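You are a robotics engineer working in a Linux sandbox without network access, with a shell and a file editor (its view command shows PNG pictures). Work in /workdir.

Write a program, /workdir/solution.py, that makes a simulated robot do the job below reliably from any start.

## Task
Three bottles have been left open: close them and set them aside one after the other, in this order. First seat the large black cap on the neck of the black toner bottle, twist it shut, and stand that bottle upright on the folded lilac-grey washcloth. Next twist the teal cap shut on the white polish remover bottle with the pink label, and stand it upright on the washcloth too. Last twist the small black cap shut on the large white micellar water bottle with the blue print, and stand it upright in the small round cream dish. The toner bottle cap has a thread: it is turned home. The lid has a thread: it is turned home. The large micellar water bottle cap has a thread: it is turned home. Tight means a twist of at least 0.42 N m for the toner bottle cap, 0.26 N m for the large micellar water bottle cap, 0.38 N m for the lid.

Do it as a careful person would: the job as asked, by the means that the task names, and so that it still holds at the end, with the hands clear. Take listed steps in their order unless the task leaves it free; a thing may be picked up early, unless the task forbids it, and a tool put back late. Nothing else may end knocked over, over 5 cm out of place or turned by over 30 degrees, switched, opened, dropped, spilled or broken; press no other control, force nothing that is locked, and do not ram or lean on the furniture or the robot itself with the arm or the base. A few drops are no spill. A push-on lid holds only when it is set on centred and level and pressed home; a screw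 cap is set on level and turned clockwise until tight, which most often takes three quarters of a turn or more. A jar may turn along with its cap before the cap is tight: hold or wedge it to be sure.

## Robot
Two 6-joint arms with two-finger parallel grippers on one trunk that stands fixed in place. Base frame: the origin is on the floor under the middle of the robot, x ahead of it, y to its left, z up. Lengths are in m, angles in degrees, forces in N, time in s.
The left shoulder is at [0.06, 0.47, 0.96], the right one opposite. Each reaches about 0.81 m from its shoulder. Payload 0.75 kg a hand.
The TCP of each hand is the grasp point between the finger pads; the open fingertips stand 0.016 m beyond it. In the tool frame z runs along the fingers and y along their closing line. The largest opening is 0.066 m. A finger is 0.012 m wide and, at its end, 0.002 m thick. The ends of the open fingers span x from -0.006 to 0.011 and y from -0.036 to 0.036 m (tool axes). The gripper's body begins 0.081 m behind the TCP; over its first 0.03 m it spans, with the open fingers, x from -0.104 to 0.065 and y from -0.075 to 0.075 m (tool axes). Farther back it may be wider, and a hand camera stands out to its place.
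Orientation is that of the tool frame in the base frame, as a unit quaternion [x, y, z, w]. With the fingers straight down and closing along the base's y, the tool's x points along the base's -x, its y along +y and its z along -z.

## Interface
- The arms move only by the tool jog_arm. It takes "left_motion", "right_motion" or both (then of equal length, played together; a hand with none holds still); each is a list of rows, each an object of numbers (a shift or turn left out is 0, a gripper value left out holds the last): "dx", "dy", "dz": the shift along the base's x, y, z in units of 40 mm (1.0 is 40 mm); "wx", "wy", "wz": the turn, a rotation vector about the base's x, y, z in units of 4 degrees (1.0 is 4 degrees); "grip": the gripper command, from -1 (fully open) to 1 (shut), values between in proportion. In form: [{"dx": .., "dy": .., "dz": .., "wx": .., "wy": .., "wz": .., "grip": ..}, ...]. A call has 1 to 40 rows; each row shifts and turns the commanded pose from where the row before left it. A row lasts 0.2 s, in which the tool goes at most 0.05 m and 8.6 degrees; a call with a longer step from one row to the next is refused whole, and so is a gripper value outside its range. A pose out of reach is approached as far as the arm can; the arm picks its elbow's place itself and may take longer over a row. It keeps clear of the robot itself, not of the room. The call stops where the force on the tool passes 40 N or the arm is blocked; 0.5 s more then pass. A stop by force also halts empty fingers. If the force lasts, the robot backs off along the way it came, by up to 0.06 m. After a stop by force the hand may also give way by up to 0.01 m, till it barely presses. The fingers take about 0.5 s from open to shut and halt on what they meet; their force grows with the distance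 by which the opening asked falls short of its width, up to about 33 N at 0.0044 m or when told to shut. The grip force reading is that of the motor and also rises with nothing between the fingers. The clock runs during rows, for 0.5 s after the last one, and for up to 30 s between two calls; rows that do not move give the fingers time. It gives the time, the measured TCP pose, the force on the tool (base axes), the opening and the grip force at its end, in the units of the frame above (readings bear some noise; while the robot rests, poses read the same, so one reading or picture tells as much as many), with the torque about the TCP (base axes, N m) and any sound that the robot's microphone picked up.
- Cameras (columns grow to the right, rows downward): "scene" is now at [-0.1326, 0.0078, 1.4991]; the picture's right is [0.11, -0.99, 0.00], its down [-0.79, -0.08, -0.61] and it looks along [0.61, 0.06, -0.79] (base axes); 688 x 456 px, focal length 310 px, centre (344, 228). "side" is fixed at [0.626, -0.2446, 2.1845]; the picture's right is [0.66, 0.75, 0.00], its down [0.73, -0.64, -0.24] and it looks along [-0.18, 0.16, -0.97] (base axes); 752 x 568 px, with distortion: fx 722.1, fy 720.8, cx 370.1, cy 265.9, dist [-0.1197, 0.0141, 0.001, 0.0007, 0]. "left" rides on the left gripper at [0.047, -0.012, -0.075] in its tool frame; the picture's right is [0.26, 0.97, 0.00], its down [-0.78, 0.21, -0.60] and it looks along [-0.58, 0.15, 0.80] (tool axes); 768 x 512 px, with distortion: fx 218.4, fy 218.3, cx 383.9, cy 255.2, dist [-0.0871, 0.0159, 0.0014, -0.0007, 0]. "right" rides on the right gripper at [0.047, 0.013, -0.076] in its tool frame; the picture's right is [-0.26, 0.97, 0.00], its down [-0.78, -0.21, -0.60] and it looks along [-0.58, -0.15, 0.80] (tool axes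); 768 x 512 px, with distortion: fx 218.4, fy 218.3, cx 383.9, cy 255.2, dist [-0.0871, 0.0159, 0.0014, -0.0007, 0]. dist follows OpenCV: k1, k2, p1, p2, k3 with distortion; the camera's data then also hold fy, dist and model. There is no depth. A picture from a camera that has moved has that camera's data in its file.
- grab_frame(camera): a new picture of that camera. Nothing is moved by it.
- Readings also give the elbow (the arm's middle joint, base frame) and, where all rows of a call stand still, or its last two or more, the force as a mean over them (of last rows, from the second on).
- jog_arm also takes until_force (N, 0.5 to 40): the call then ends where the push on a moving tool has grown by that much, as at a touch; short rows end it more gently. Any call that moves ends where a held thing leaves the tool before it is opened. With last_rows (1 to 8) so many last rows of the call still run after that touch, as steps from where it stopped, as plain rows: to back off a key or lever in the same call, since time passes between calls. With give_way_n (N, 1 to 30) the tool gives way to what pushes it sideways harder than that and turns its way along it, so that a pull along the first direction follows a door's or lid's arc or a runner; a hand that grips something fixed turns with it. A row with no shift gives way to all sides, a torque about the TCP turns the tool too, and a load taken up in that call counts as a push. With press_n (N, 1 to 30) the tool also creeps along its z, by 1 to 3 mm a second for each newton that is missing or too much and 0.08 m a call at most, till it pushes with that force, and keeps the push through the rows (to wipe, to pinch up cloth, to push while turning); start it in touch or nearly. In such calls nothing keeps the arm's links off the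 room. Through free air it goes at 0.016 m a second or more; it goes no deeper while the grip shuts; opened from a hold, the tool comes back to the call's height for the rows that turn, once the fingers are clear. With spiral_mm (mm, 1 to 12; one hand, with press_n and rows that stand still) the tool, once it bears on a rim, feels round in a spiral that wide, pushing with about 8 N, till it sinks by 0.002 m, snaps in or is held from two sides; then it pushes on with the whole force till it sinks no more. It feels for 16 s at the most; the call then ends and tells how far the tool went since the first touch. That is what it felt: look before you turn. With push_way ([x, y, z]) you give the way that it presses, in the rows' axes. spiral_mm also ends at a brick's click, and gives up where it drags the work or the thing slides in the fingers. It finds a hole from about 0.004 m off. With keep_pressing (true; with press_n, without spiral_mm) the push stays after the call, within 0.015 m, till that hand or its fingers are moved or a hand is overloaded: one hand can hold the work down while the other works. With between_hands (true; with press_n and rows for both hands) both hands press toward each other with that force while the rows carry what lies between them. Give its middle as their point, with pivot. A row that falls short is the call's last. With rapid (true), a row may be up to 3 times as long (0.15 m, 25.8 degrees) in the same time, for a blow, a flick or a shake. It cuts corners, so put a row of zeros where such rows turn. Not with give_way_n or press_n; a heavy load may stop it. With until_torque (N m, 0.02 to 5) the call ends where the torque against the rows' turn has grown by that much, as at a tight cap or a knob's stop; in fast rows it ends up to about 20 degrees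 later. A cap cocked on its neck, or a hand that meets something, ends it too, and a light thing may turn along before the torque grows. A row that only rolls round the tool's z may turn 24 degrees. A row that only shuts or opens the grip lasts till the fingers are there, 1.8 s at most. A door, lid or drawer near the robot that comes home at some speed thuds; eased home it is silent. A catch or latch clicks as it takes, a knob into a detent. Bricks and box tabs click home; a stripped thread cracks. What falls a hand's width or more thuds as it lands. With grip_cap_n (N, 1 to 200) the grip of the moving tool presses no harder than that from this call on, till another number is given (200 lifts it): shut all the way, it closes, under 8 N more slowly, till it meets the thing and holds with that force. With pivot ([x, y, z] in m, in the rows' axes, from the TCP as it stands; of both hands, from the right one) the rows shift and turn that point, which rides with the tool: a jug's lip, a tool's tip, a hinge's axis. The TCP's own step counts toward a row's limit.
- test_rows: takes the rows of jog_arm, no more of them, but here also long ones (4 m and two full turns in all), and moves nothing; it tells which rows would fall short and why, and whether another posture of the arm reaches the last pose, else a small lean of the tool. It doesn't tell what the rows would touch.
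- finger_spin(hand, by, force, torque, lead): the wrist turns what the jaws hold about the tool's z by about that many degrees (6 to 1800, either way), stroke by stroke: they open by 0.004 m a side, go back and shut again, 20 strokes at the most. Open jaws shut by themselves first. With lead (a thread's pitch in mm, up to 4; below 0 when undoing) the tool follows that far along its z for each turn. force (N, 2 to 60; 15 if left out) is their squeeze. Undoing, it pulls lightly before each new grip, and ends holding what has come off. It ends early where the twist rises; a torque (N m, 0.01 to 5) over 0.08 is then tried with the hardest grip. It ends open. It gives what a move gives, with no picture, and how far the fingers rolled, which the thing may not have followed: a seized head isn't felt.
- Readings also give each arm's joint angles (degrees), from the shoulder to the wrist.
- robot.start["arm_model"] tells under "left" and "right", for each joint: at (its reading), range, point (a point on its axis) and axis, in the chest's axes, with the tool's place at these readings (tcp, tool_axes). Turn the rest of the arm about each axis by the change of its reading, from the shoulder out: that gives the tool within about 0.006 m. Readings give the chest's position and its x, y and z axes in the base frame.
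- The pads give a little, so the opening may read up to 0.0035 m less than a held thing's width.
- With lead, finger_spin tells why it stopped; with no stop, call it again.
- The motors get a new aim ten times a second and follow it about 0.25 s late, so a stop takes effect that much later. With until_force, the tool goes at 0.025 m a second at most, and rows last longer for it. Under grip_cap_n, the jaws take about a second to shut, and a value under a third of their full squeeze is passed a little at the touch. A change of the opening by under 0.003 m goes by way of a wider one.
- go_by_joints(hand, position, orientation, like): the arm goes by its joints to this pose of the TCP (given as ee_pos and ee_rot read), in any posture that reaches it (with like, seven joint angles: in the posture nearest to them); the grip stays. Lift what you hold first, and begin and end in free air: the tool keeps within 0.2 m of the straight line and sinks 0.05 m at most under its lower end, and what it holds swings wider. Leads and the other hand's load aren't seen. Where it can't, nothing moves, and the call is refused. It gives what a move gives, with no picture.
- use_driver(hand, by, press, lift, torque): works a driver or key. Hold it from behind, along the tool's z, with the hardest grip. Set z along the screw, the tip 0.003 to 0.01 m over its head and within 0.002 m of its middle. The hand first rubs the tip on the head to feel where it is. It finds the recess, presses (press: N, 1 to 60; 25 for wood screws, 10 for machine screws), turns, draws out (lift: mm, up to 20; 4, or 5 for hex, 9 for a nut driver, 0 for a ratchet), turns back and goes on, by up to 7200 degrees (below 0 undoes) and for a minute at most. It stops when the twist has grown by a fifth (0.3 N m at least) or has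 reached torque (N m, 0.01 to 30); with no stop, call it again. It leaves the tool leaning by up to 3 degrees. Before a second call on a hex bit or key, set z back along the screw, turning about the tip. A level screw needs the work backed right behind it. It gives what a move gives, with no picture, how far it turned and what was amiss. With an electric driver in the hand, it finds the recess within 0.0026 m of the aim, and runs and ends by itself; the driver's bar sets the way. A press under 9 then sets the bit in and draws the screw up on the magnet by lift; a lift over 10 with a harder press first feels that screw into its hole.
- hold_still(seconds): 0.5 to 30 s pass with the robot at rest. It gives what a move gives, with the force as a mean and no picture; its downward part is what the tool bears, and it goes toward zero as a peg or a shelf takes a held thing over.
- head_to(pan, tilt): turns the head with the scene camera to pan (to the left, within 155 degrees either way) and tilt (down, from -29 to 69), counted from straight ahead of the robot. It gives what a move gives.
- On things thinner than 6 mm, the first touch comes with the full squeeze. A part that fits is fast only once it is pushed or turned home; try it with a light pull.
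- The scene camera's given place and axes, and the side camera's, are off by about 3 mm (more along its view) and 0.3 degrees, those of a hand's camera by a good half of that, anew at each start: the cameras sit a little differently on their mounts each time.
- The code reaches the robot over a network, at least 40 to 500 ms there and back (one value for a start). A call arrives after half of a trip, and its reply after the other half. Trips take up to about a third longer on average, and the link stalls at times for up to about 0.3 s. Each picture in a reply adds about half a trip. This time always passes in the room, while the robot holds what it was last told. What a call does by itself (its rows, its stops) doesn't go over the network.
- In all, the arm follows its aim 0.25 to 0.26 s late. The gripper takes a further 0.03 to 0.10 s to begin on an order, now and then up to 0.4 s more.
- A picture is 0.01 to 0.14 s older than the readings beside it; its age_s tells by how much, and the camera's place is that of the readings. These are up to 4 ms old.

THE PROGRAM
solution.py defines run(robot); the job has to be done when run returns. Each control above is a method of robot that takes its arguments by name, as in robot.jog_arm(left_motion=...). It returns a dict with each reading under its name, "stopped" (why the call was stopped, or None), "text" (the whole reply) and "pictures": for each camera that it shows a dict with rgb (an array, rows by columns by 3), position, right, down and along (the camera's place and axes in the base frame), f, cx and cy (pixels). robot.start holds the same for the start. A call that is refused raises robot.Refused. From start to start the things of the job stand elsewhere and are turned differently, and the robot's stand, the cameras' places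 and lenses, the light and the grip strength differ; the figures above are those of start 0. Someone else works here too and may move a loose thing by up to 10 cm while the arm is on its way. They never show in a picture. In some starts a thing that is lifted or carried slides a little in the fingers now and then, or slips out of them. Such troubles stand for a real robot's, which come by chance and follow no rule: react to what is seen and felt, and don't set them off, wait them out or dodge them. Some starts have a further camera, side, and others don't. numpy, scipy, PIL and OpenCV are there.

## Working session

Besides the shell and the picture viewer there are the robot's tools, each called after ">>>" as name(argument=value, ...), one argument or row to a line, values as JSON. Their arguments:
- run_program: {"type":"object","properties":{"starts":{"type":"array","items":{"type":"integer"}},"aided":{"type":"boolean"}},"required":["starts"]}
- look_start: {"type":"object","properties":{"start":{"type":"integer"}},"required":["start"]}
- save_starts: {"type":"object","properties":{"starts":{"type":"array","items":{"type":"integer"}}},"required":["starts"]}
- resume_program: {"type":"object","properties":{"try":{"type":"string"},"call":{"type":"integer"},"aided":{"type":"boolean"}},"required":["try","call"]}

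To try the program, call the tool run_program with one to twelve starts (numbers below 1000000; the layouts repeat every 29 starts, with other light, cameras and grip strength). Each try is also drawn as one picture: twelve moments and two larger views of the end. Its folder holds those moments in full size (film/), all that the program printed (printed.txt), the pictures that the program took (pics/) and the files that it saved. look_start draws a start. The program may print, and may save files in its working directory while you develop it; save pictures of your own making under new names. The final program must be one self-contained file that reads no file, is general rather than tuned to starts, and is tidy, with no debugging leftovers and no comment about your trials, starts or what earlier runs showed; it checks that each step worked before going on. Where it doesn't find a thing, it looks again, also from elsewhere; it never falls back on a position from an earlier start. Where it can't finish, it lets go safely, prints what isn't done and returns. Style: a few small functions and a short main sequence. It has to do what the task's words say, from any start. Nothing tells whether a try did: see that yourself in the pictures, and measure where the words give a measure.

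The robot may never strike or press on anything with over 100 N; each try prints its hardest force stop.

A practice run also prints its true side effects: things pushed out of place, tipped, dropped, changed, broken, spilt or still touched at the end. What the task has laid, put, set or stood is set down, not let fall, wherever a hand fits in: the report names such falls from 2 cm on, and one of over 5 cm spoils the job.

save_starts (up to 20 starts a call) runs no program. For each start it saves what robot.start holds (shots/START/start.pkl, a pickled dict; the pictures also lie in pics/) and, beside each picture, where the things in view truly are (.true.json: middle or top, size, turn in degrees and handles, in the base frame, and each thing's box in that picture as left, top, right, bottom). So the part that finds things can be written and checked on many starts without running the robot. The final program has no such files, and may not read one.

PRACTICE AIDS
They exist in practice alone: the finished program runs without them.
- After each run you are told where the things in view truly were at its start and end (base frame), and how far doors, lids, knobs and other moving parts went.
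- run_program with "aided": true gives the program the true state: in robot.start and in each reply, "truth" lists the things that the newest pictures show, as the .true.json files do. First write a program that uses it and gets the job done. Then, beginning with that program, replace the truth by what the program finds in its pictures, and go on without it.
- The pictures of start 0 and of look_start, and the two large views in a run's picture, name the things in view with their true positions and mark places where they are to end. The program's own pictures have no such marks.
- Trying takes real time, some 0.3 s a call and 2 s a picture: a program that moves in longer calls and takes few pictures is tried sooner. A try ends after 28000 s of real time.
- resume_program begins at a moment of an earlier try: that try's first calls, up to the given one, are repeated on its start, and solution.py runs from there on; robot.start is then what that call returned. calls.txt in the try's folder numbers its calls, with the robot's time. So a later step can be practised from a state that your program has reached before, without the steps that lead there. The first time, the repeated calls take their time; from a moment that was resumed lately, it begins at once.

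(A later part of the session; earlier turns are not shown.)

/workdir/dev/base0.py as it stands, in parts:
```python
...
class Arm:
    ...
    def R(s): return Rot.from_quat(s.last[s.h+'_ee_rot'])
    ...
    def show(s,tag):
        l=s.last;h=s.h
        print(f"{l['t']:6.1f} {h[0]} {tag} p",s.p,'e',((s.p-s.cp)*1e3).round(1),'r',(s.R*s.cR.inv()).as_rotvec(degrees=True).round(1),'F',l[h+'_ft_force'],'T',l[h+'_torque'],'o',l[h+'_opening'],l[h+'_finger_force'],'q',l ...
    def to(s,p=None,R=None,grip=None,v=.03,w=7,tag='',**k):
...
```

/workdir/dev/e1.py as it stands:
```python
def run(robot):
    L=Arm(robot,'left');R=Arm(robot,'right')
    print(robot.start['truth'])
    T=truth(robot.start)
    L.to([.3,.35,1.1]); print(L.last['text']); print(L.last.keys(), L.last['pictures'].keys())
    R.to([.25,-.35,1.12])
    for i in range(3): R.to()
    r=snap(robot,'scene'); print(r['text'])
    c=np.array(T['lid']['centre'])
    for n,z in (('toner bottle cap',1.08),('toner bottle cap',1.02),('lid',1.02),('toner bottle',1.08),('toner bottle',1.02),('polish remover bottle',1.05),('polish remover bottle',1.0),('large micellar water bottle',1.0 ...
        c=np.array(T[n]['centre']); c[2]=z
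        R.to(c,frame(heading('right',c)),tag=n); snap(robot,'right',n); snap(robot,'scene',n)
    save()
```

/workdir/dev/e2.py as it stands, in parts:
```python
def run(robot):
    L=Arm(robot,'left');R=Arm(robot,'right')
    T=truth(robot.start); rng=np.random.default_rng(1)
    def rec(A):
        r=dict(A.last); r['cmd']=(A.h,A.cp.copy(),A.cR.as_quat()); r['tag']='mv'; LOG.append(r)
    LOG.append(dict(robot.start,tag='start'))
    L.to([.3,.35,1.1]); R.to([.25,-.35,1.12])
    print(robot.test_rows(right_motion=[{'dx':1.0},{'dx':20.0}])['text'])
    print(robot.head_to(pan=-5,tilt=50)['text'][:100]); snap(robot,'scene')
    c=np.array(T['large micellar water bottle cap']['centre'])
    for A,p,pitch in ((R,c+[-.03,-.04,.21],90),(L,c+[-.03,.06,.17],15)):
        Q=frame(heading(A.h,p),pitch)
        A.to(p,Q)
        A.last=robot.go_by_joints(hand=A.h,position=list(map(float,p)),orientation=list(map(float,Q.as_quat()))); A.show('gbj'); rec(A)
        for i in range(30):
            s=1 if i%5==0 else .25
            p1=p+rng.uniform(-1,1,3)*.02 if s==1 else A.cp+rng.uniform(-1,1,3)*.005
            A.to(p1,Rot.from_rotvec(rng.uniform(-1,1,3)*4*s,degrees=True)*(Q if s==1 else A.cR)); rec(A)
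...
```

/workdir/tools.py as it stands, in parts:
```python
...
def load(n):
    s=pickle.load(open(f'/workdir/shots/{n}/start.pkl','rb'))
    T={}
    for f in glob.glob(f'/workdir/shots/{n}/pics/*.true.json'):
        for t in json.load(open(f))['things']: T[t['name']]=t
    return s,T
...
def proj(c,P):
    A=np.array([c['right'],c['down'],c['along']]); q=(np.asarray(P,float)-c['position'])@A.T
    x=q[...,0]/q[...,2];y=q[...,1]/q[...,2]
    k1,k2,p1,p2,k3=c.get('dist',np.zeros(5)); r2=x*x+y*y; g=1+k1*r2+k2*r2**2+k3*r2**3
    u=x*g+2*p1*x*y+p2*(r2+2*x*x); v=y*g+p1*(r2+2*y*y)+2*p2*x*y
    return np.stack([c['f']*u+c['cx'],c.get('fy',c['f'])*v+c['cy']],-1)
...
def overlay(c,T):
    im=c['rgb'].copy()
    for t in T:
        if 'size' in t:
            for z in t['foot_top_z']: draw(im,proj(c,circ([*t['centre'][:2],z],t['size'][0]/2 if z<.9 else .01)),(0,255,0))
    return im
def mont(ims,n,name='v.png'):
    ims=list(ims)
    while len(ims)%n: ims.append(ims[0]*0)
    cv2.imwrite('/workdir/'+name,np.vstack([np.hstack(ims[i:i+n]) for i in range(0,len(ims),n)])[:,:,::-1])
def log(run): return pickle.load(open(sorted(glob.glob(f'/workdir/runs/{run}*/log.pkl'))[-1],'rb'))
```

View /workdir/v.png

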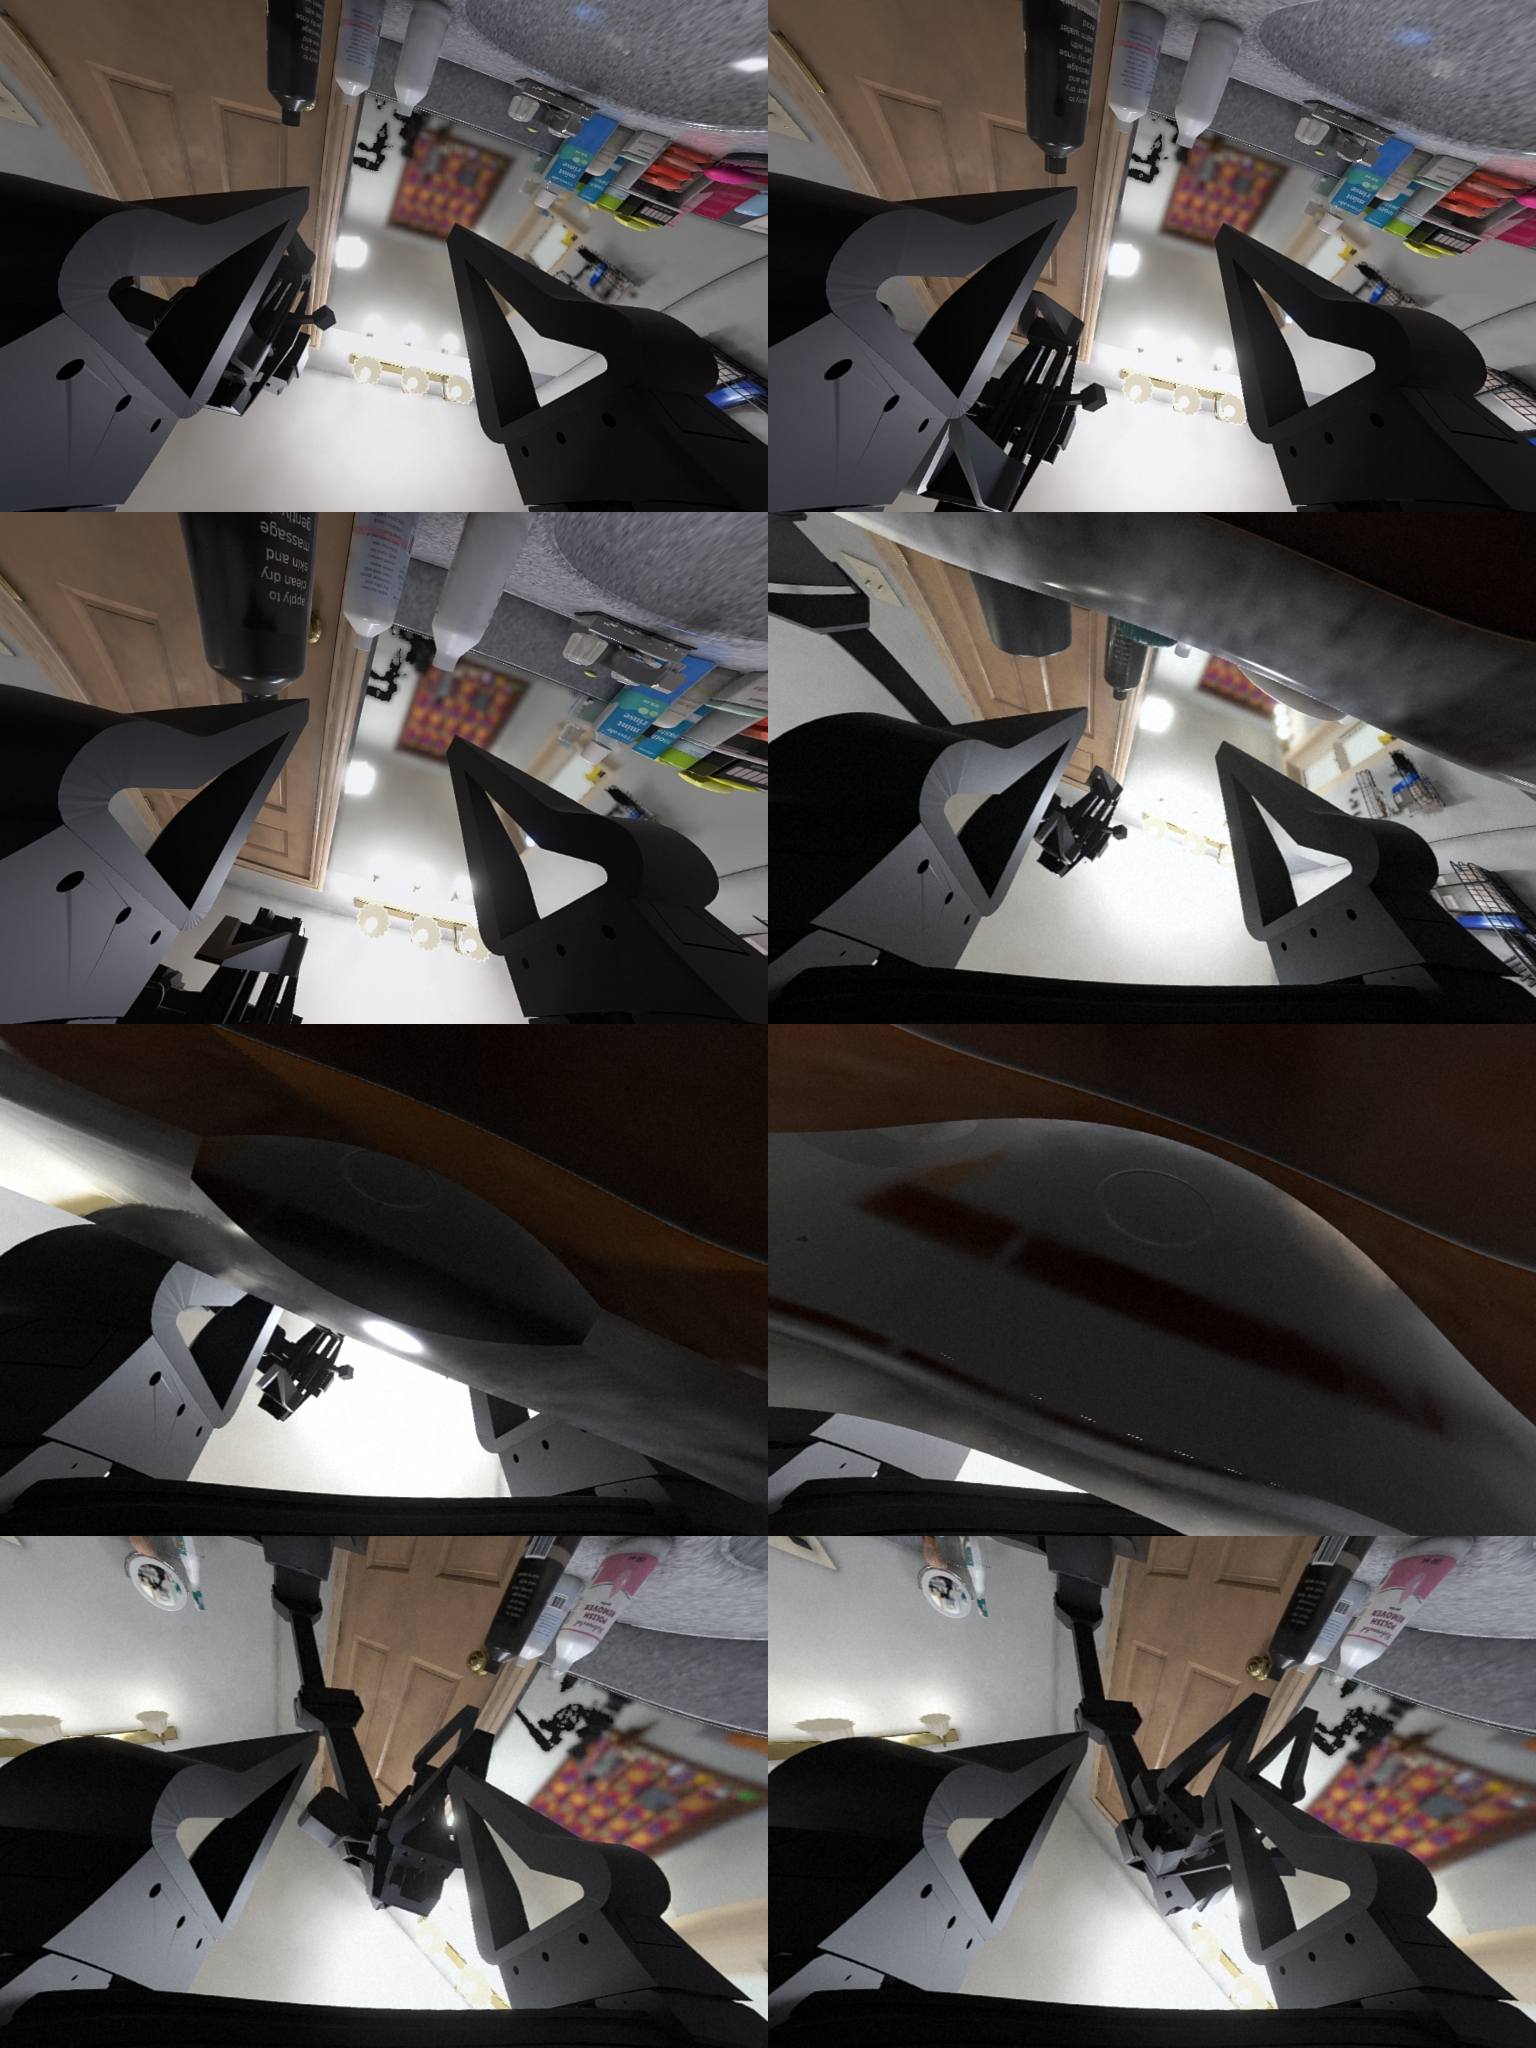

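```bash
cd /workdir && cat > vis.py <<'E'
import numpy as np, cv2
from scipy.spatial.transform import Rotation as Rot
COUNTER=0.82
PROFILE={
 'toner bottle':[(20,0),(22,3),(22,124),(19,132),(10,141),(9.5,142),(9.5,156)],
 'polish remover bottle':[(22,0),(24,3),(24,98),(21,106),(10.5,119),(10.5,133)],
 'large micellar water bottle':[(25,0),(27,3),(27,104),(24,111),(9.5,120),(9.5,134)],
 'trinket dish':[(32,0),(40,12),(43,33)],
 'toner bottle cap':[(20,0),(20,39),(19,40)],
 'lid':[(14,0),(14,17),(13,18)],
 'large micellar water bottle cap':[(13,0),(13,17),(12,18)]}
BORE={'toner bottle':.008,'polish remover bottle':.0095,'large micellar water bottle':.0075,'trinket dish':.039}
class Solid:
    def __init__(s,name,foot,R=None):
        s.name=name; s.foot=np.array(foot,float); s.R=R or Rot.identity()
        s.r,s.h=np.array(PROFILE[name]).T/1e3; s.bore=BORE.get(name)
    def local(s,P): return s.R.inv().apply(np.reshape(P-s.foot,(-1,3))).reshape(np.shape(P))
    def outline(s,eye,step=.002):
        e=s.local(eye); d=np.hypot(e[0],e[1])+1e-9; az=np.arctan2(e[1],e[0])
        r=np.r_[0,s.r,0];h=np.r_[0,s.h,s.h[-1]]
        nr,nz=np.diff(h),-np.diff(r)
        const=nz*(e[2]-h[:-1])-nr*r[:-1]
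        P=[];T=[]
        def ring(r,h):
            a=np.linspace(0,2*np.pi,max(40,int(2*np.pi*r/step)),endpoint=False)
            return a,np.c_[r*np.cos(a),r*np.sin(a),h+0*a],np.c_[-np.sin(a),np.cos(a),0*a]
        for i in range(1,len(r)-1):
            a,p,t=ring(r[i],h[i])
            f0=nr[i-1]*d*np.cos(a-az)+const[i-1]>0; f1=nr[i]*d*np.cos(a-az)+const[i]>0
            k=(f0|f1) if i==len(r)-2 else f0!=f1
            P.append(p[k]);T.append(t[k])
            if nr[i]>0 and abs(const[i])<nr[i]*d:
                for a in az+np.array([1,-1])*np.arccos(-const[i]/(nr[i]*d)):
                    ends=np.c_[r[i:i+2]*np.cos(a),r[i:i+2]*np.sin(a),h[i:i+2]]
                    n=max(1,int(nr[i]/step)); u=(np.arange(n)[:,None]+.5)/n; t=ends[1]-ends[0]
                    P.append(ends[0]+u*t);T.append(np.tile(t/np.linalg.norm(t),(n,1)))
        if s.bore and e[2]>h[-1]:
            a,p,t=ring(s.bore,h[-1]);P.append(p);T.append(t)
        return s.R.apply(np.vstack(P))+s.foot,s.R.apply(np.vstack(T))
    def hides(s,P,eye,grow=0):
        p=s.local(P); v=s.local(eye)-p
        t=np.c_[-(p[:,:2]*v[:,:2]).sum(1)/((v[:,:2]**2).sum(1)+1e-12),(s.h-p[:,2:])/(v[:,2:]+1e-12)]
        q=p[:,None]+t[...,None]*v[:,None]
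        ins=np.hypot(q[...,0],q[...,1])<np.interp(q[...,2],s.h,s.r)+grow
        return (ins&(q[...,2]>-1e-6)&(q[...,2]<s.h[-1]+1e-6)&(t>.003)&(t<1)).any(1)
class View:
    def __init__(s,pic):
        s.pos=np.array(pic['position'],float); s.R=Rot.from_matrix(np.array([pic['right'],pic['down'],pic['along']]).T)
        s.f=np.array([pic['f'],pic.get('fy',pic['f'])]); s.c=np.array([pic['cx'],pic['cy']])-.5
        s.dist=np.array(pic.get('dist',np.zeros(5)),float); s.rgb=pic['rgb']; s.img=pic['rgb'].astype(np.float32)
        s.free=np.ones(s.img.shape[:2],np.uint8)
    def project(s,P):
        q=(P-s.pos)@s.R.as_matrix(); z=np.maximum(q[...,2],1e-3); x,y=q[...,0]/z,q[...,1]/z
        k1,k2,p1,p2,k3=s.dist; r2=x*x+y*y; g=1+r2*(k1+r2*(k2+r2*k3))
        return np.clip(np.stack([x*g+2*p1*x*y+p2*(r2+2*x*x),y*g+p1*(r2+2*y*y)+2*p2*x*y],-1)*s.f+s.c,-5e3,5e3)
    def sample(s,im,uv):
        uv=np.asarray(uv,np.float32); 
        o=cv2.remap(im,uv.reshape(len(uv),-1,2),None,cv2.INTER_LINEAR)
        return o.reshape(uv.shape[:-1]+im.shape[2:])
    def mask_hand(s,p,R,opening):
        F=np.array([[x,y,z] for x0,x1,y1,z in ((-.006,.011,.003,.017),(-.014,.019,.022,-.03),(-.02,.021,.044,-.05),(-.03,.021,.044,-.08)) for x in (x0,x1) for y in (-.001,y1)])
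        for sg in (1,-1):
            P=R.apply((F+[0,opening/2,0])*[1,sg,1])+p
            for i in range(3):
                a=P[4*i:4*i+8]; u=np.linspace(0,1,6)[:,None,None,None]; a=(a[:,None]*u+a[None]*(1-u)).reshape(-1,3)
                cv2.fillConvexPoly(s.free,cv2.convexHull(s.project(a).astype(np.int32)),0)
    def contour(s,things,others=()):
        Ps,Ts,I=[],[],[]
        for i,t in enumerate(things):
            P,T=t.outline(s.pos)
            k=s.sample(s.free,s.project(P))>0
            for o in list(things)+list(others): k&=~o.hides(P,s.pos,-.0003 if o is t else .002)
            Ps.append(P[k]);Ts.append(T[k]);I.append(np.full(k.sum(),i))
        P,T=np.vstack(Ps),np.vstack(Ts); uv=s.project(P); t=s.project(P+T*.001)-uv
        l=np.linalg.norm(t,axis=1)+1e-9; t/=l[:,None]
        return P,uv,np.c_[-t[:,1],t[:,0]],np.minimum(1,l),np.concatenate(I)
    def edges(s,uv,n,reach):
        d=np.arange(-reach-1,reach+1.01,.5); t=np.c_[n[:,1],-n[:,0]]
        g=uv[:,None,None]+d[:,None,None]*n[:,None,None]+np.arange(-2,3.)[:,None]*t[:,None,None]*.7
        v=s.sample(s.img,g).mean(2); e=np.linalg.norm(v[:,2:]-v[:,:-2],axis=2); d=d[1:-1]
        pk=(e[:,1:-1]>=e[:,2:])&(e[:,1:-1]>=e[:,:-2])
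        i=1+np.argmax(pk*np.sqrt(e[:,1:-1])*np.exp(-.5*(d[1:-1]/reach)**2),1); k=np.arange(len(i))
        a,b,c=e[k,i-1],e[k,i],e[k,i+1]
        return d[i]+.25*(a-c)/np.minimum(a-2*b+c,-1e-6)*pk[k,i-1],pk[k,i-1]*np.minimum(1,b/50)
    def solve(s,things,others,pivot,x,prior,reach):
        P,uv,n,w,I=s.contour(things,others)
        off,st=s.edges(uv,n,reach)
        g=np.stack([((s.project(P+e*1e-4)-uv)*n).sum(1)/1e-4 for e in np.eye(3)],1)
        J=np.c_[g,np.cross(P-pivot,g)]; dx=np.zeros(6)
        for sc in (reach,reach/2,max(.5,reach/4),max(.5,reach/4)):
            W=w*st/(1+((off-J@dx)/sc)**2)**2*.3
            dx=np.linalg.solve(J.T@(J*W[:,None])+np.diag(prior**-2.),J.T@(W*off)-x/prior**2)
        ok=np.abs(off-J@dx)<1
        return dx,(w*ok*(st>.2)).sum()/(w.sum()+1e-9)
    def move(s,pivot,dx):
        Q=Rot.from_rotvec(dx[3:]).inv(); s.pos=pivot+Q.apply(s.pos-dx[:3]-pivot); s.R=Q*s.R
    def edge_maps(s,blur):
        g=cv2.GaussianBlur(s.img,(0,0),1.); gx=cv2.Sobel(g,cv2.CV_32F,1,0)/8; gy=cv2.Sobel(g,cv2.CV_32F,0,1)/8
        a,b,c=(gx*gx).sum(2),(gy*gy).sum(2),(gx*gy).sum(2)
        return cv2.GaussianBlur(np.dstack([a-b,2*c])/(a+b+200)[...,None]*s.free[...,None],(0,0),blur)
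    def register(s,things,pivot,span=8):
        P,uv,n,w,I=s.contour(things); k=slice(None,None,2);P,n,w=P[k],n[k],w[k]
        E=s.edge_maps(1.5); a=np.arange(-span,span+.1,1.)
        W=np.radians(np.stack(np.meshgrid(a,a,a),-1).reshape(-1,3))
        Q=np.einsum('kij,nj->kni',Rot.from_rotvec(W).as_matrix(),P-pivot)+pivot
        sc=(s.sample(E,s.project(Q))*(np.c_[n[:,0]**2-n[:,1]**2,2*n[:,0]*n[:,1]]*w[:,None])).sum((1,2))
        x=np.r_[0,0,0,W[np.argmax(sc)]]; s.move(pivot,x)
        for reach in (8,6,4,3,2,2):
            dx,q=s.solve(things,(),pivot,x,np.array([.008]*3+[.1]*3),reach); s.move(pivot,dx); x=x+dx
        return x,q
def solids(T): return [Solid(t['name'],[*t['centre'][:2],t['foot_top_z'][0]]) for t in T if t['name'] in PROFILE]
def show(v,things,sc=1):
    im=cv2.resize((v.rgb*(.6+.4*v.free[...,None])+(1-v.free[...,None])*np.array([40,0,0])).astype(np.uint8),None,fx=sc,fy=sc,interpolation=cv2.INTER_CUBIC)
    for u in v.contour(things)[1]:
        u=np.round((u+.5)*sc-.5).astype(int)
        if 0<=u[0]<im.shape[1] and 0<=u[1]<im.shape[0]: im[u[1]:u[1]+1+(sc>2),u[0]:u[0]+1+(sc>2)]=(0,255,0)
    return im
def handview(r,h):
    v=View(r['pictures'][h]); v.mask_hand(np.array(r[h+'_ee_pos']),Rot.from_quat(r[h+'_ee_rot']),r[h+'_opening']); return v
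E
cat > a2.py <<'E'
from tools import *; from vis import *; import time
ims=[]
for n in range(20):
  s,T=load(n); S=solids(T.values())
  for h in ('right','left'):
    if s[h+'_ee_pos'][1]>.3: continue
    v=handview(s,h); t=time.time(); x,q=v.register(S,np.array(s[h+'_ee_pos']))
    print(n,h,(-x[:3]*1e3).round(1),np.degrees(-x[3:]).round(1),round(q,2),round(time.time()-t,1)); ims.append(show(v,S))
mont(ims[:6],2)
E
python3 a2.py; python3 -c "
from tools import *
print(log('003')[1].keys())"
```

```text
0 right [ 0.1 -2.7 -0.8] [-0.2  1.3  4.8] 0.81 1.3
0 left [-0.3  1.1  3.2] [ 2.2 -0.4  0.9] 0.91 0.5
1 right [-5.2  0.1  3.7] [ 1.8  2.5 -1.4] 0.78 1.2
2 right [ 0.8 -3.1  0.2] [-1.6  1.5  2. ] 0.75 1.0
3 right [-3.3  1.7  3.6] [ 2.6  0.5 -0.9] 0.76 1.0
3 left [-6.3  0.3  3.8] [-2.5  2.5  1.2] 0.87 0.5
4 right [-0.8 -1.4  1.5] [ 0.4  0.7 -0.6] 0.74 1.0
4 left [-5.  -6.8  4.7] [-2.6 -1.3  1.4] 0.84 0.7
5 right [-1.7 -4.   1.4] [-0.5  2.7  2.7] 0.72 0.7
5 left [ 1.7 -0.6  3.9] [-0.5 -1.  -1.3] 0.8 0.4
6 right [-3.8 -0.   4.2] [ 1.3  2.  -4.1] 0.8 0.9
6 left [-3.6 -3.4  5.8] [-1.2  0.6  0.7] 0.77 0.5
7 right [-0.8  2.2  9.5] [-0.7 -2.3  2. ] 0.75 0.6
8 right [4.2 0.2 1.4] [-3.5 -2.2  2. ] 0.76 0.8
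8 left [2.1 0.6 3.8] [-1.2  2.  -0.8] 0.89 0.5
9 right [-0.2  2.8  4.7] [-1.2 -0.6  0.5] 0.76 0.9
9 left [ 2.5  2.5 -2.3] [ 0.8  1.7 -2.1] 0.84 0.4
10 right [-3.4 -2.5  2.9] [ 0.6  1.9 -3.1] 0.77 0.8
11 right [-0.4  3.8  0.9] [ 2.7 -1.4  0.4] 0.83 0.7
11 left [ 2.9  3.7 -3.5] [ 2.3  0.6 -4.3] 0.86 0.5
12 right [ 0.5 -1.6  3.1] [ 0.9  1.9 -5.5] 0.76 0.8
12 left [-3.4 -3.6  2.6] [-3.  -0.9 -2.2] 0.87 0.5
13 right [ 3.7 -0.2  2.3] [-1.4 -2.4  0.4] 0.84 0.5
13 left [-2.3  1.4 -0.4] [ 0.9  1.4 -0.7] 0.79 0.3
14 right [-1.7  4.1  3.1] [-2.9 -3.8 -0. ] 0.81 1.1
15 right [-5.4  4.2  5.6] [ 3.1  1.  -1. ] 0.74 0.8
15 left [-0.9 -3.1 -1.2] [ 0.9 -2.6  1.1] 0.87 0.5
16 right [-0.4 -2.6  2.8] [-0.6  0.5 -0.9] 0.83 0.5
16 left [-0.1  1.3  2.1] [-0.4  1.1  1.8] 0.69 0.3
17 right [ 3.  -2.5  3.9] [-2.3 -0.1 -4.8] 0.69 1.0
17 left [-3.3 -3.7 -1.1] [-2.2 -0.3 -0.7] 0.85 0.6
18 right [-0.3 -3.6 -0.1] [-2.9 -0.8  0.3] 0.59 0.7
18 left [ 0.9 -1.4  2.9] [ 0.6 -1.2  1.7] 0.86 0.5
19 right [-1.5  1.2  4.1] [-0.5 -0.5 -0.1] 0.7 0.5
19 left [-1.4  0.   2.6] [-1.2 -0.2 -4.1] 0.8 0.4
dict_keys(['stopped', 'text', 'taken', 'truth', 'pictures', 'tag'])
```

View /workdir/v.png

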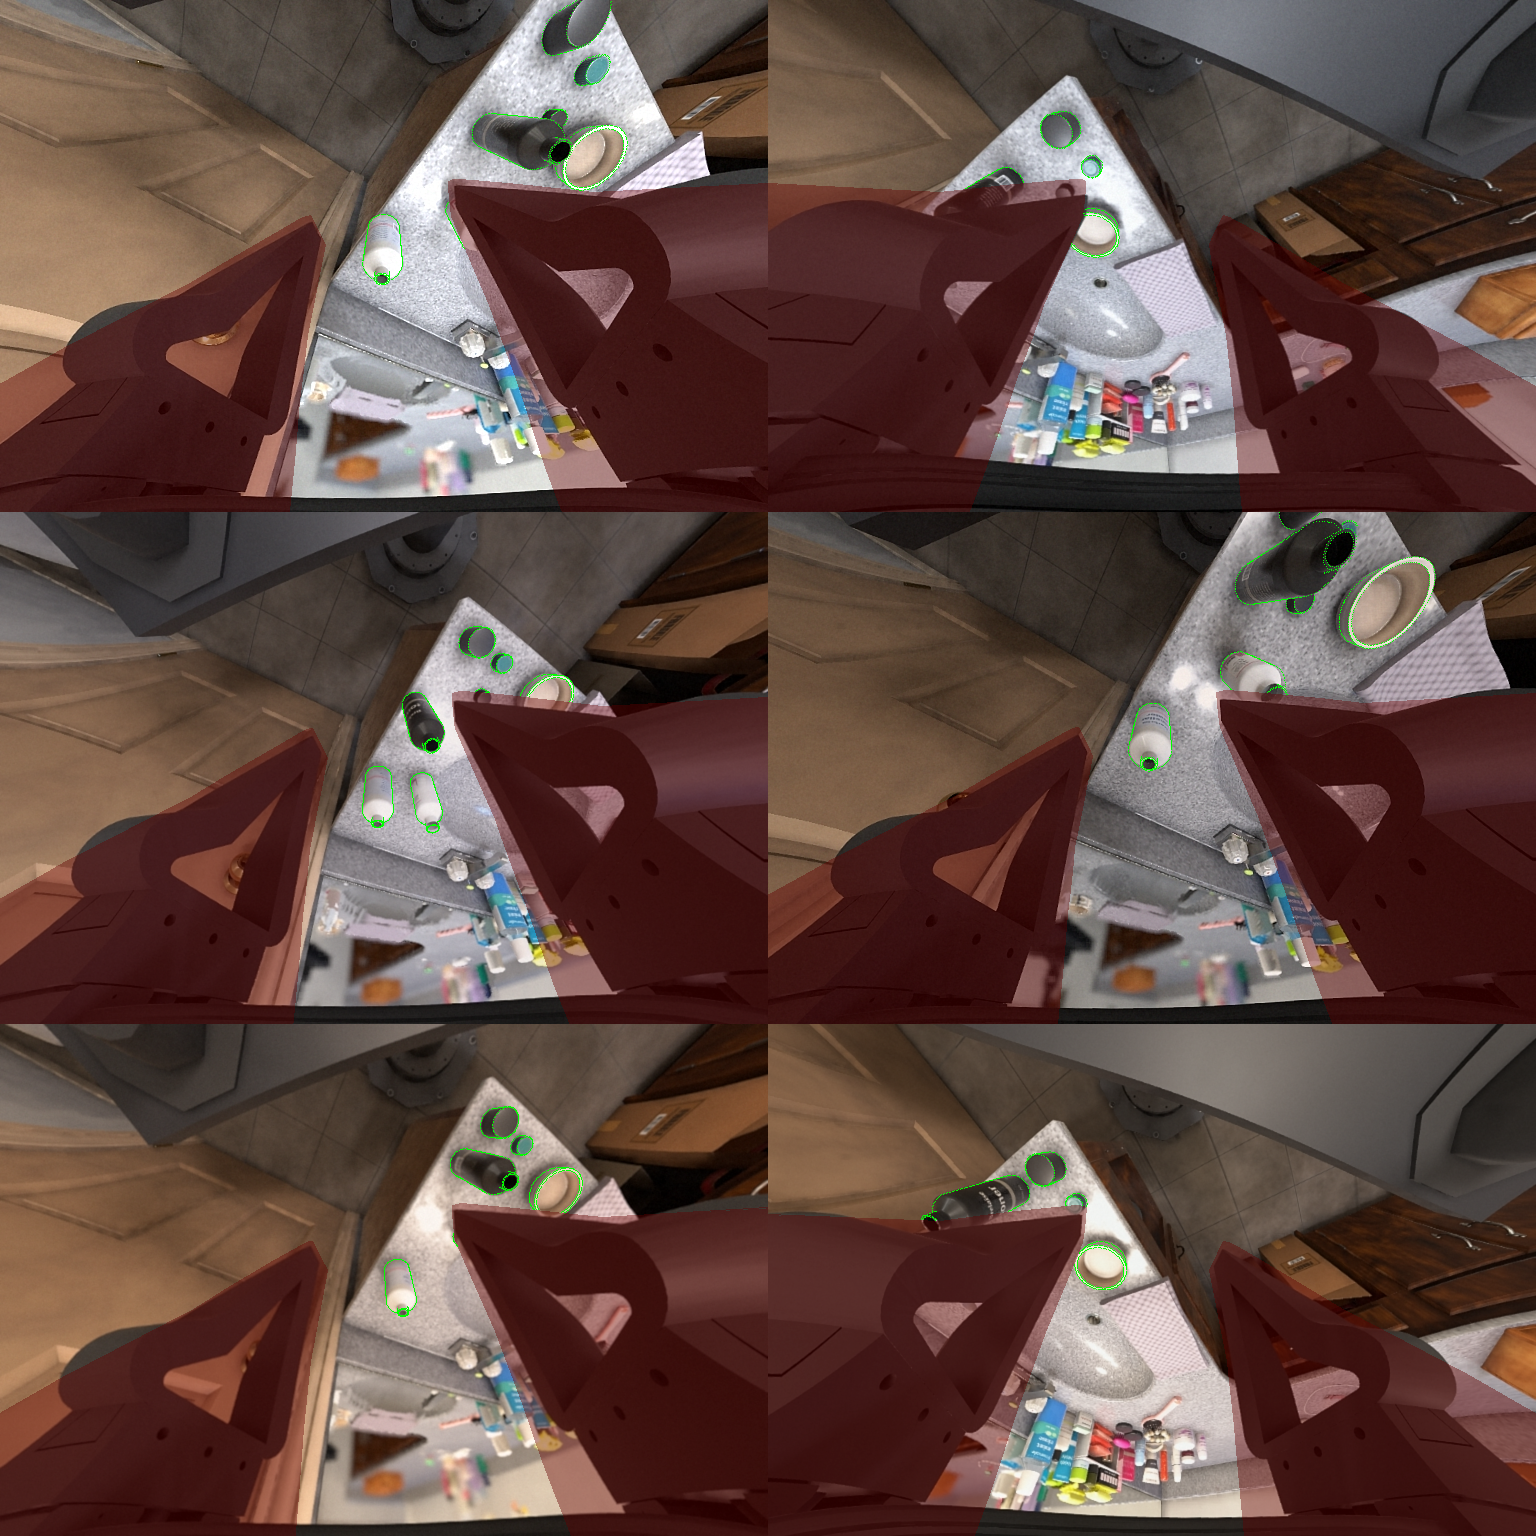

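```bash
cd /workdir && cat >> vis.py <<'E'
def mount(s,h):
    v=View(s['pictures'][h]); R=Rot.from_quat(s[h+'_ee_rot']); return R.inv().apply(v.pos-s[h+'_ee_pos']),R.inv()*v.R
def toolpose(v,m):
    R=v.R*m[1].inv(); return v.pos-R.apply(m[0]),R
def crop(v,S,t,size=380):
    uv=v.project(t.outline(v.pos)[0]); lo,hi=uv.min(0),uv.max(0); c=(lo+hi)/2; w=(hi-lo).max()*.55+4; k=size/2/w
    M=np.array([[k,0,size/2-k*c[0]],[0,k,size/2-k*c[1]]]); im=cv2.warpAffine(v.rgb,M,(size,size),flags=cv2.INTER_CUBIC)
    im=(255*(im/255.)**.8).astype(np.uint8)
    for u in v.contour([t],[o for o in S if o is not t])[1]:
        cv2.circle(im,tuple(np.round((M[:,:2]@u+M[:,2])*16).astype(int)),12,(0,255,0),-1,cv2.LINE_AA,4)
    return im
E
cat > a3.py <<'E'
from tools import *; from vis import *; import time
V=[]
for run,n in (('003',0),('004_start0',0),('004_start1',1),('004_start9',9)):
  s,T=load(n); S=solids(T.values())
  for r in log(run):
   for h in ('right','left'):
    if h in r['pictures'] and r['tag']!='start':
      v=View(r['pictures'][h]); p,R=toolpose(v,mount(s,h)); v.mask_hand(p,R,.066)
      try: x,q=v.register(S,p)
      except Exception as e: print(e); continue
      print(n,h,r['tag'][:12],p.round(3),(-x[:3]*1e3).round(1),np.degrees(-x[3:]).round(1),'tool',R.inv().apply(-x[:3]*1e3).round(1),R.inv().apply(np.degrees(-x[3:])).round(1),round(q,2))
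      if q>.5: V.append((v,S))
pickle.dump(V,open('V.pkl','wb'))
E
python3 a3.py
```

```text
0 right toner bottle [ 0.306 -0.082  1.082] [-4.  -0.4  0.5] [-1.9 -0.5  5.1] tool [ 2.5  3.2 -0.4] [ 1.4  1.4 -5.1] 0.7
0 right toner bottle [ 0.305 -0.079  1.01 ] [ 1.5 -2.6 -1.8] [-1.   0.7  4.7] tool [ 1.3 -2.7  1.8] [ 0.1  1.3 -4.7] 0.78
0 right lid [ 0.344 -0.036  1.019] [-2.9  2.1 -2.2] [-3.  -0.9  4.9] tool [-0.2  3.5  2.2] [ 2.4  2.1 -4.9] 0.69
0 right toner bottle [ 0.404 -0.155  1.065] [ 0.8 -2.5 -0.8] [-0.6  1.   5. ] tool [ 1.1 -2.4  0.8] [-0.1  1.2 -5. ] 0.84
0 right toner bottle [ 0.401 -0.157  1.008] [ 0.9 -3.1 -1. ] [-0.5  1.   4.9] tool [ 1.4 -2.9  1.1] [-0.1  1.1 -4.9] 0.81
0 right polish remov [ 0.509 -0.195  1.05 ] [ 1.2 -2.3 -0.7] [-0.5  1.2  5. ] tool [ 0.2 -2.6  0.6] [-0.2  1.3 -5. ] 0.77
0 right polish remov [ 0.512 -0.196  0.982] [ 1.1 -2.9 -0.4] [-0.2  1.3  4.9] tool [ 0.5 -3.   0.4] [-0.3  1.2 -4.9] 0.76
0 right large micell [ 0.53  -0.327  1.033] [ 0.4 -1.3  1.7] [-0.1  1.1  4.9] tool [ 0.  -1.3 -1.7] [-0.1  1.2 -4.9] 0.78
0 right large micell [ 0.529 -0.327  0.985] [-0.4 -1.5  3.4] [-0.4  1.   4.6] tool [ 1.  -1.3 -3.4] [ 0.2  1.2 -4.6] 0.7
0 right roll0 [ 0.366 -0.113  1.035] [ 1.1 -2.9 -0.7] [-1.   0.8  4.9] tool [ 1.5 -2.7  0.8] [ 0.1  1.3 -4.9] 0.77
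0 right roll-50 [ 0.367 -0.112  1.034] [ 0.2 -2.4 -1.2] [-0.8  0.8  5. ] tool [2.4 0.2 1.3] [-0.8  0.7 -5. ] 0.74
0 right roll-100 [ 0.368 -0.111  1.034] [-0.5 -1.8  1.1] [-1.   0.8  4.8] tool [ 0.5  1.8 -1. ] [-1.3 -0.1 -4.8] 0.85
0 right roll-150 [ 0.367 -0.11   1.032] [-0.6 -3.6 -1. ] [-0.5  1.   4.9] tool [-1.8  3.2  1. ] [-0.2 -1.1 -4.9] 0.81
0 right roll50 [ 0.367 -0.11   1.032] [-0.5 -2.9  0.3] [-0.9  1.1  4.8] tool [-2.3  1.8 -0.2] [-0.  -1.4 -4.8] 0.77
0 right roll100 [ 0.366 -0.11   1.033] [-0.4 -1.8  1. ] [-1.   1.   4.8] tool [-0.3  1.9 -1. ] [-1.2 -0.8 -4.8] 0.85
0 right roll150 [ 0.366 -0.11   1.031] [-0.2 -2.3 -1.1] [-0.7  0.7  4.8] tool [1.7 1.4 1.1] [-0.9  0.2 -4.8] 0.82
0 right roll0 [ 0.366 -0.108  1.03 ] [-0.5 -3.1  0.1] [-0.9  1.2  4.8] tool [-2.5  2.  -0.1] [ 0.  -1.4 -4.8] 0.75
0 right d [ 0.317 -0.156  1.045] [-1.3 -3.9 -0.5] [-0.5  1.1  4.9] tool [-3.6  2.   0.6] [ 0.2 -1.1 -4.9] 0.76
0 right d [ 0.442 -0.258  1.035] [-1.6 -2.6 -0.4] [0.1 1.2 4.8] tool [-2.4  1.9  0.5] [ 0.4 -1.1 -4.8] 0.76
0 right d [ 0.326 -0.059  0.992] [ 0.5 -5.4 -0.2] [-0.6  1.2  4.8] tool [-3.8  3.9  0.3] [ 0.4 -1.2 -4.8] 0.8
0 right d [ 0.326 -0.05   0.937] [ 0.2 -5.9 -0.1] [-0.5  1.1  4.8] tool [-4.4  3.9  0.2] [ 0.4 -1.  -4.8] 0.79
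0 right d [ 0.325 -0.049  1.034] [ 0.3 -3.4  0.1] [-1.   1.   4.8] tool [-2.4  2.4 -0. ] [ 0.  -1.3 -4.8] 0.78
0 left d [0.342 0.015 1.003] [-8.6 -3.2 -4.4] [ 1.3  0.5 -1.7] tool [ 4.6 -9.   0.1] [1.4 1.3 1.1] 0.84
0 left d [0.342 0.015 0.927] [-8.9 -3.8 -7.1] [ 1.4  0.9 -2.2] tool [ 6.9 -9.7 -1.3] [2.3 1.6 0.2] 0.76
0 left d [0.341 0.014 0.874] [-0.9  0.4 -1.3] [ 5.   5.9 -7.1] tool [ 1.  -0.6 -1.2] [ 6.3  7.3 -4.3] 0.17
0 left d [ 0.361 -0.024  0.867] [0.6 0.2 1.4] [8.6 7.8 1.3] tool [-1.2  0.6  0.7] [-1.8 11.5 -1.1] 0.16
0 left d [ 0.368 -0.037  0.869] [-0.9 -0.2  0.1] [-3.4 -3.5 -7.3] tool [-0.2 -0.8 -0.3] [ 7.1 -5.1 -1.6] 0.05
0 left d [0.397 0.131 0.873] [-5.  -2.3 -0.5] [ 2.6  1.4 -2.9] tool [-0.4 -5.1 -2.2] [ 3.1  2.7 -0. ] 0.38
0 left shape [0.285 0.063 1.025] [-5.8 -0.  -8.2] [ 2.7  0.4 -1.7] tool [ 8.1 -5.8 -0.7] [ 1.6  2.7 -0.5] 0.75
0 left shape [0.273 0.058 1.024] [ -6.1   4.8 -10.6] [ 0.4  0.  -1.6] tool [10.2 -6.3 -5.5] [ 1.6  0.4 -0.1] 0.68
0 left shape [0.273 0.058 1.025] [-5.6  1.9 -2.7] [ 2.   0.4 -1.6] tool [ 2.5 -5.6 -2. ] [ 1.6  2.  -0.5] 0.66
1 right roll0 [ 0.401 -0.149  1.029] [-2.  -1.6  2.7] [ 1.8  2.8 -1.8] tool [ 2.7  0.2 -2.6] [-3.3  0.8  1.7] 0.81
1 right roll-50 [ 0.401 -0.149  1.033] [-2.  -1.8  2.7] [ 1.7  2.7 -1.9] tool [ 1.7  2.2 -2.7] [-2.7 -1.9  1.9] 0.76
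1 right roll-100 [ 0.402 -0.149  1.033] [-1.6 -1.   5.2] [ 1.3  2.8 -1.7] tool [-0.7  1.9 -5.2] [-0.6 -3.   1.7] 0.82
1 right roll-150 [ 0.403 -0.149  1.033] [-1.1 -1.2  3.6] [ 1.8  2.8 -1.7] tool [-1.4  0.9 -3.5] [ 2.4 -2.3  1.6] 0.84
1 right roll50 [ 0.402 -0.147  1.033] [-2.  -1.7  2.9] [ 2.1  2.7 -1.8] tool [-2.6  0.1 -2.9] [ 3.3 -0.9  1.7] 0.83
1 right roll100 [ 0.401 -0.147  1.033] [-1.2 -1.3  3.7] [ 1.7  2.7 -1.5] tool [-0.9  1.6 -3.7] [ 1.2 -3.   1.4] 0.84
1 right roll150 [ 0.4   -0.148  1.033] [-1.1 -1.6  3.8] [ 1.7  2.9 -1.8] tool [ 0.9  1.8 -3.7] [-1.8 -2.9  1.7] 0.83
1 right roll0 [ 0.401 -0.145  1.032] [-1.7 -2.   3.2] [ 2.1  2.8 -1.7] tool [-2.6  0.5 -3.2] [ 3.4 -0.9  1.7] 0.82
1 right d [ 0.352 -0.193  1.047] [-1.6  0.5  2.9] [ 1.9  2.8 -1.9] tool [-1.1 -1.3 -2.9] [ 3.3 -1.   1.7] 0.74
1 right d [ 0.476 -0.296  1.034] [-2.9  1.5  4.4] [ 2.5  1.8 -1.7] tool [-2.4 -2.3 -4.4] [ 3.  -0.9  1.7] 0.84
1 right d [ 0.358 -0.098  0.993] [-1.6 -1.9  3.4] [ 1.5  3.1 -2.1] tool [-2.5  0.1 -3.3] [ 3.4 -1.   2. ] 0.78
1 right d [ 0.359 -0.087  0.939] [-1.7 -1.1  3.9] [ 1.3  2.8 -2.5] tool [-2.  -0.4 -3.9] [ 3.  -1.   2.5] 0.73
1 right d [ 0.36  -0.085  1.033] [-1.1 -1.7  1.7] [ 1.4  3.2 -1.6] tool [-2.1  0.4 -1.6] [ 3.4 -1.1  1.5] 0.83
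1 left d [ 0.368 -0.026  1.001] [8.8 2.9 1.6] [-0.7  1.5  2.1] tool [-2.3  8.9  2.1] [-1.1  0.5 -2.4] 0.84
1 left d [ 0.369 -0.029  1.007] [9.7 3.  2.2] [-0.8  1.6  2.2] tool [-3.   9.7  2.4] [-1.1  0.5 -2.6] 0.82
1 left d [ 0.37  -0.027  0.974] [ 6.7  1.4 -1.1] [-3.6  1.5  2. ] tool [1.3 6.  3.1] [-2.1 -1.8 -3.4] 0.59
1 left d [ 0.396 -0.084  0.948] [9.  6.8 0.6] [-3.1  0.6  0.5] tool [-0.2 11.3  0.1] [-0.5 -2.1 -2.4] 0.7
1 left d [ 0.436 -0.155  0.956] [ 4.8 -0.2  4.9] [-3.6 -1.1  2.4] tool [-4.8  3.9  3. ] [-2.5 -3.5 -1.3] 0.57
1 left d [0.468 0.02  0.951] [8.6 0.4 3.4] [-2.5  0.4  1.3] tool [-3.3  6.1  6.2] [-1.3 -1.2 -2.2] 0.72
1 left shape [0.442 0.016 0.984] [7.1 1.3 2.7] [-2.5  0.4  1.2] tool [-2.6  6.3  3.5] [-1.2 -1.5 -2. ] 0.7
1 left shape [0.436 0.013 0.982] [7.9 2.1 2.3] [-2.5  0.3  1.1] tool [-2.1  7.4  3.4] [-1.  -1.6 -2. ] 0.74
1 left shape [0.436 0.013 0.982] [7.8 2.2 1.8] [-2.6  0.4  1.1] tool [-1.6  7.4  3.3] [-1.1 -1.6 -2.1] 0.75
9 right roll0 [ 0.366 -0.114  1.034] [-2.1  1.5  1.1] [-0.6 -1.1  0.8] tool [ 0.2  2.6 -1.1] [ 1.2 -0.2 -0.8] 0.77
9 right roll-50 [ 0.368 -0.113  1.033] [-2.5  0.7  1.1] [-0.6 -1.   0.7] tool [-1.1  2.3 -1. ] [ 0.9  0.8 -0.7] 0.78
9 right roll-100 [ 0.369 -0.113  1.033] [-1.2  0.1  3.2] [-1.  -0.9  0.7] tool [-1.   0.6 -3.2] [-0.4  1.3 -0.7] 0.8
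9 right roll-150 [ 0.369 -0.112  1.032] [ 1.1 -1.5  1.5] [-0.4 -0.7  0.7] tool [ 0.5  1.8 -1.5] [-0.6  0.6 -0.7] 0.77
9 right roll50 [ 0.366 -0.111  1.033] [ 1.9 -0.9  2.1] [-0.5 -0.7  0.7] tool [ 0.7  2.  -2.1] [-0.9  0.1 -0.7] 0.75
9 right roll100 [ 0.367 -0.111  1.033] [ 0.1 -1.2  2. ] [-0.6 -0.8  0.7] tool [ 0.2  1.3 -2. ] [-0.5  0.9 -0.7] 0.83
9 right roll150 [ 0.365 -0.111  1.034] [-1.8 -0.4  2. ] [-0.7 -1.   0.6] tool [-0.8  1.7 -2. ] [ 0.4  1.1 -0.6] 0.79
9 right roll0 [ 0.366 -0.108  1.034] [ 2.  -0.8  2.1] [-0.5 -0.6  0.7] tool [ 0.8  2.  -2.1] [-0.8  0.1 -0.7] 0.75
9 right d [ 0.318 -0.155  1.044] [ 0.7 -0.3  2.5] [-0.7 -1.1  1. ] tool [ 0.2  0.7 -2.5] [-1.3  0.3 -0.9] 0.72
9 right d [ 0.441 -0.259  1.035] [-0.8  0.1  4.1] [-1.6 -1.   0.9] tool [-0.7 -0.4 -4.1] [-1.9  0.3 -0.8] 0.74
9 right d [ 0.324 -0.062  0.993] [ 1.9 -0.7  3.2] [-0.2 -0.6  0.8] tool [ 0.5  1.9 -3.2] [-0.6  0.3 -0.8] 0.74
9 right d [ 0.326 -0.051  0.938] [2.3 1.6 3.4] [-1.  -0.1  0.9] tool [ 2.7  0.9 -3.4] [-0.7 -0.7 -0.9] 0.74
9 right d [ 0.326 -0.049  1.033] [ 3.4 -0.9  3.3] [-0.2 -0.3  0.6] tool [ 1.3  3.3 -3.3] [-0.3  0.  -0.6] 0.72
9 left d [0.342 0.014 1.003] [ 6.4 -0.9 -3.4] [ 1.1 -0.2 -0.5] tool [1.2 4.7 5.4] [0.1 0.8 1. ] 0.82
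9 left d [0.344 0.012 0.928] [12.   2.  -3.2] [ 2.2 -0.7  1.2] tool [ 3.1 10.9  5.4] [-1.3  1.4  1.7] 0.68
9 left d [0.341 0.014 0.873] [ 1.5  0.5 -2.4] [1.3 1.5 5. ] tool [ 2.4  1.5 -0.4] [-4.9  2.   1.2] 0.21
9 left d [ 0.359 -0.017  0.867] [-0.6 -3.4  2.2] [ 2.2 -0.8 -7.1] tool [-1.2 -2.4  3.1] [ 7.3  1.5 -0.7] 0.1
9 left d [ 0.368 -0.033  0.867] [ 0.4 -0.2  0.7] [-0.3 -1.6 -5.5] tool [-0.6  0.2  0.6] [ 5.6 -1.  -0.7] 0.13
9 left d [0.395 0.128 0.869] [12.4  2.2 -3.5] [ 0.8 -1.5  2.5] tool [ 5.5 10.2  6.1] [-1.9 -0.6  2.3] 0.59
9 left shape [0.282 0.059 1.022] [ 8.1  2.9 -5.6] [-1.3 -3.6  1.9] tool [ 5.   8.4 -3.2] [-1.6 -1.4  3.7] 0.73
9 left shape [0.266 0.053 1.021] [  6.5  -2.1 -19.8] [4.4 5.2 5.1] tool [19.6  7.5  0.7] [-5.5  3.9 -5.1] 0.37
9 left shape [0.279 0.059 1.024] [11.6  2.  -2.7] [ 1.3 -2.2  1.3] tool [ 2.  11.7 -2.2] [-1.2  1.3  2.2] 0.69
```

```bash
cd /workdir && cat > a4.py <<'E'
from tools import *; from vis import *
V=pickle.load(open('V.pkl','rb'))
V=[(v,[Solid(o.name,o.foot) for o in S]) for v,S in V]
ims=[]
for name in list(PROFILE)[:4]:
    c=[]
    for v,S in V:
        t=[o for o in S if o.name==name][0]
        P,uv,n,w,I=v.contour([t],[o for o in S if o is not t])
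        d=v.pos-t.foot-[0,0,t.h[-1]]
        if len(P)>.9*len(t.outline(v.pos)[0]): c.append((np.hypot(*d[:2])/np.linalg.norm(d)**1.6,v,S,t))
    c.sort(key=lambda a:-a[0])
    ims+=[crop(*a[1:],size=480) for a in c[:12:3]]
mont(ims,4)
E
python3 a4.py
```

```text
(no output)
```

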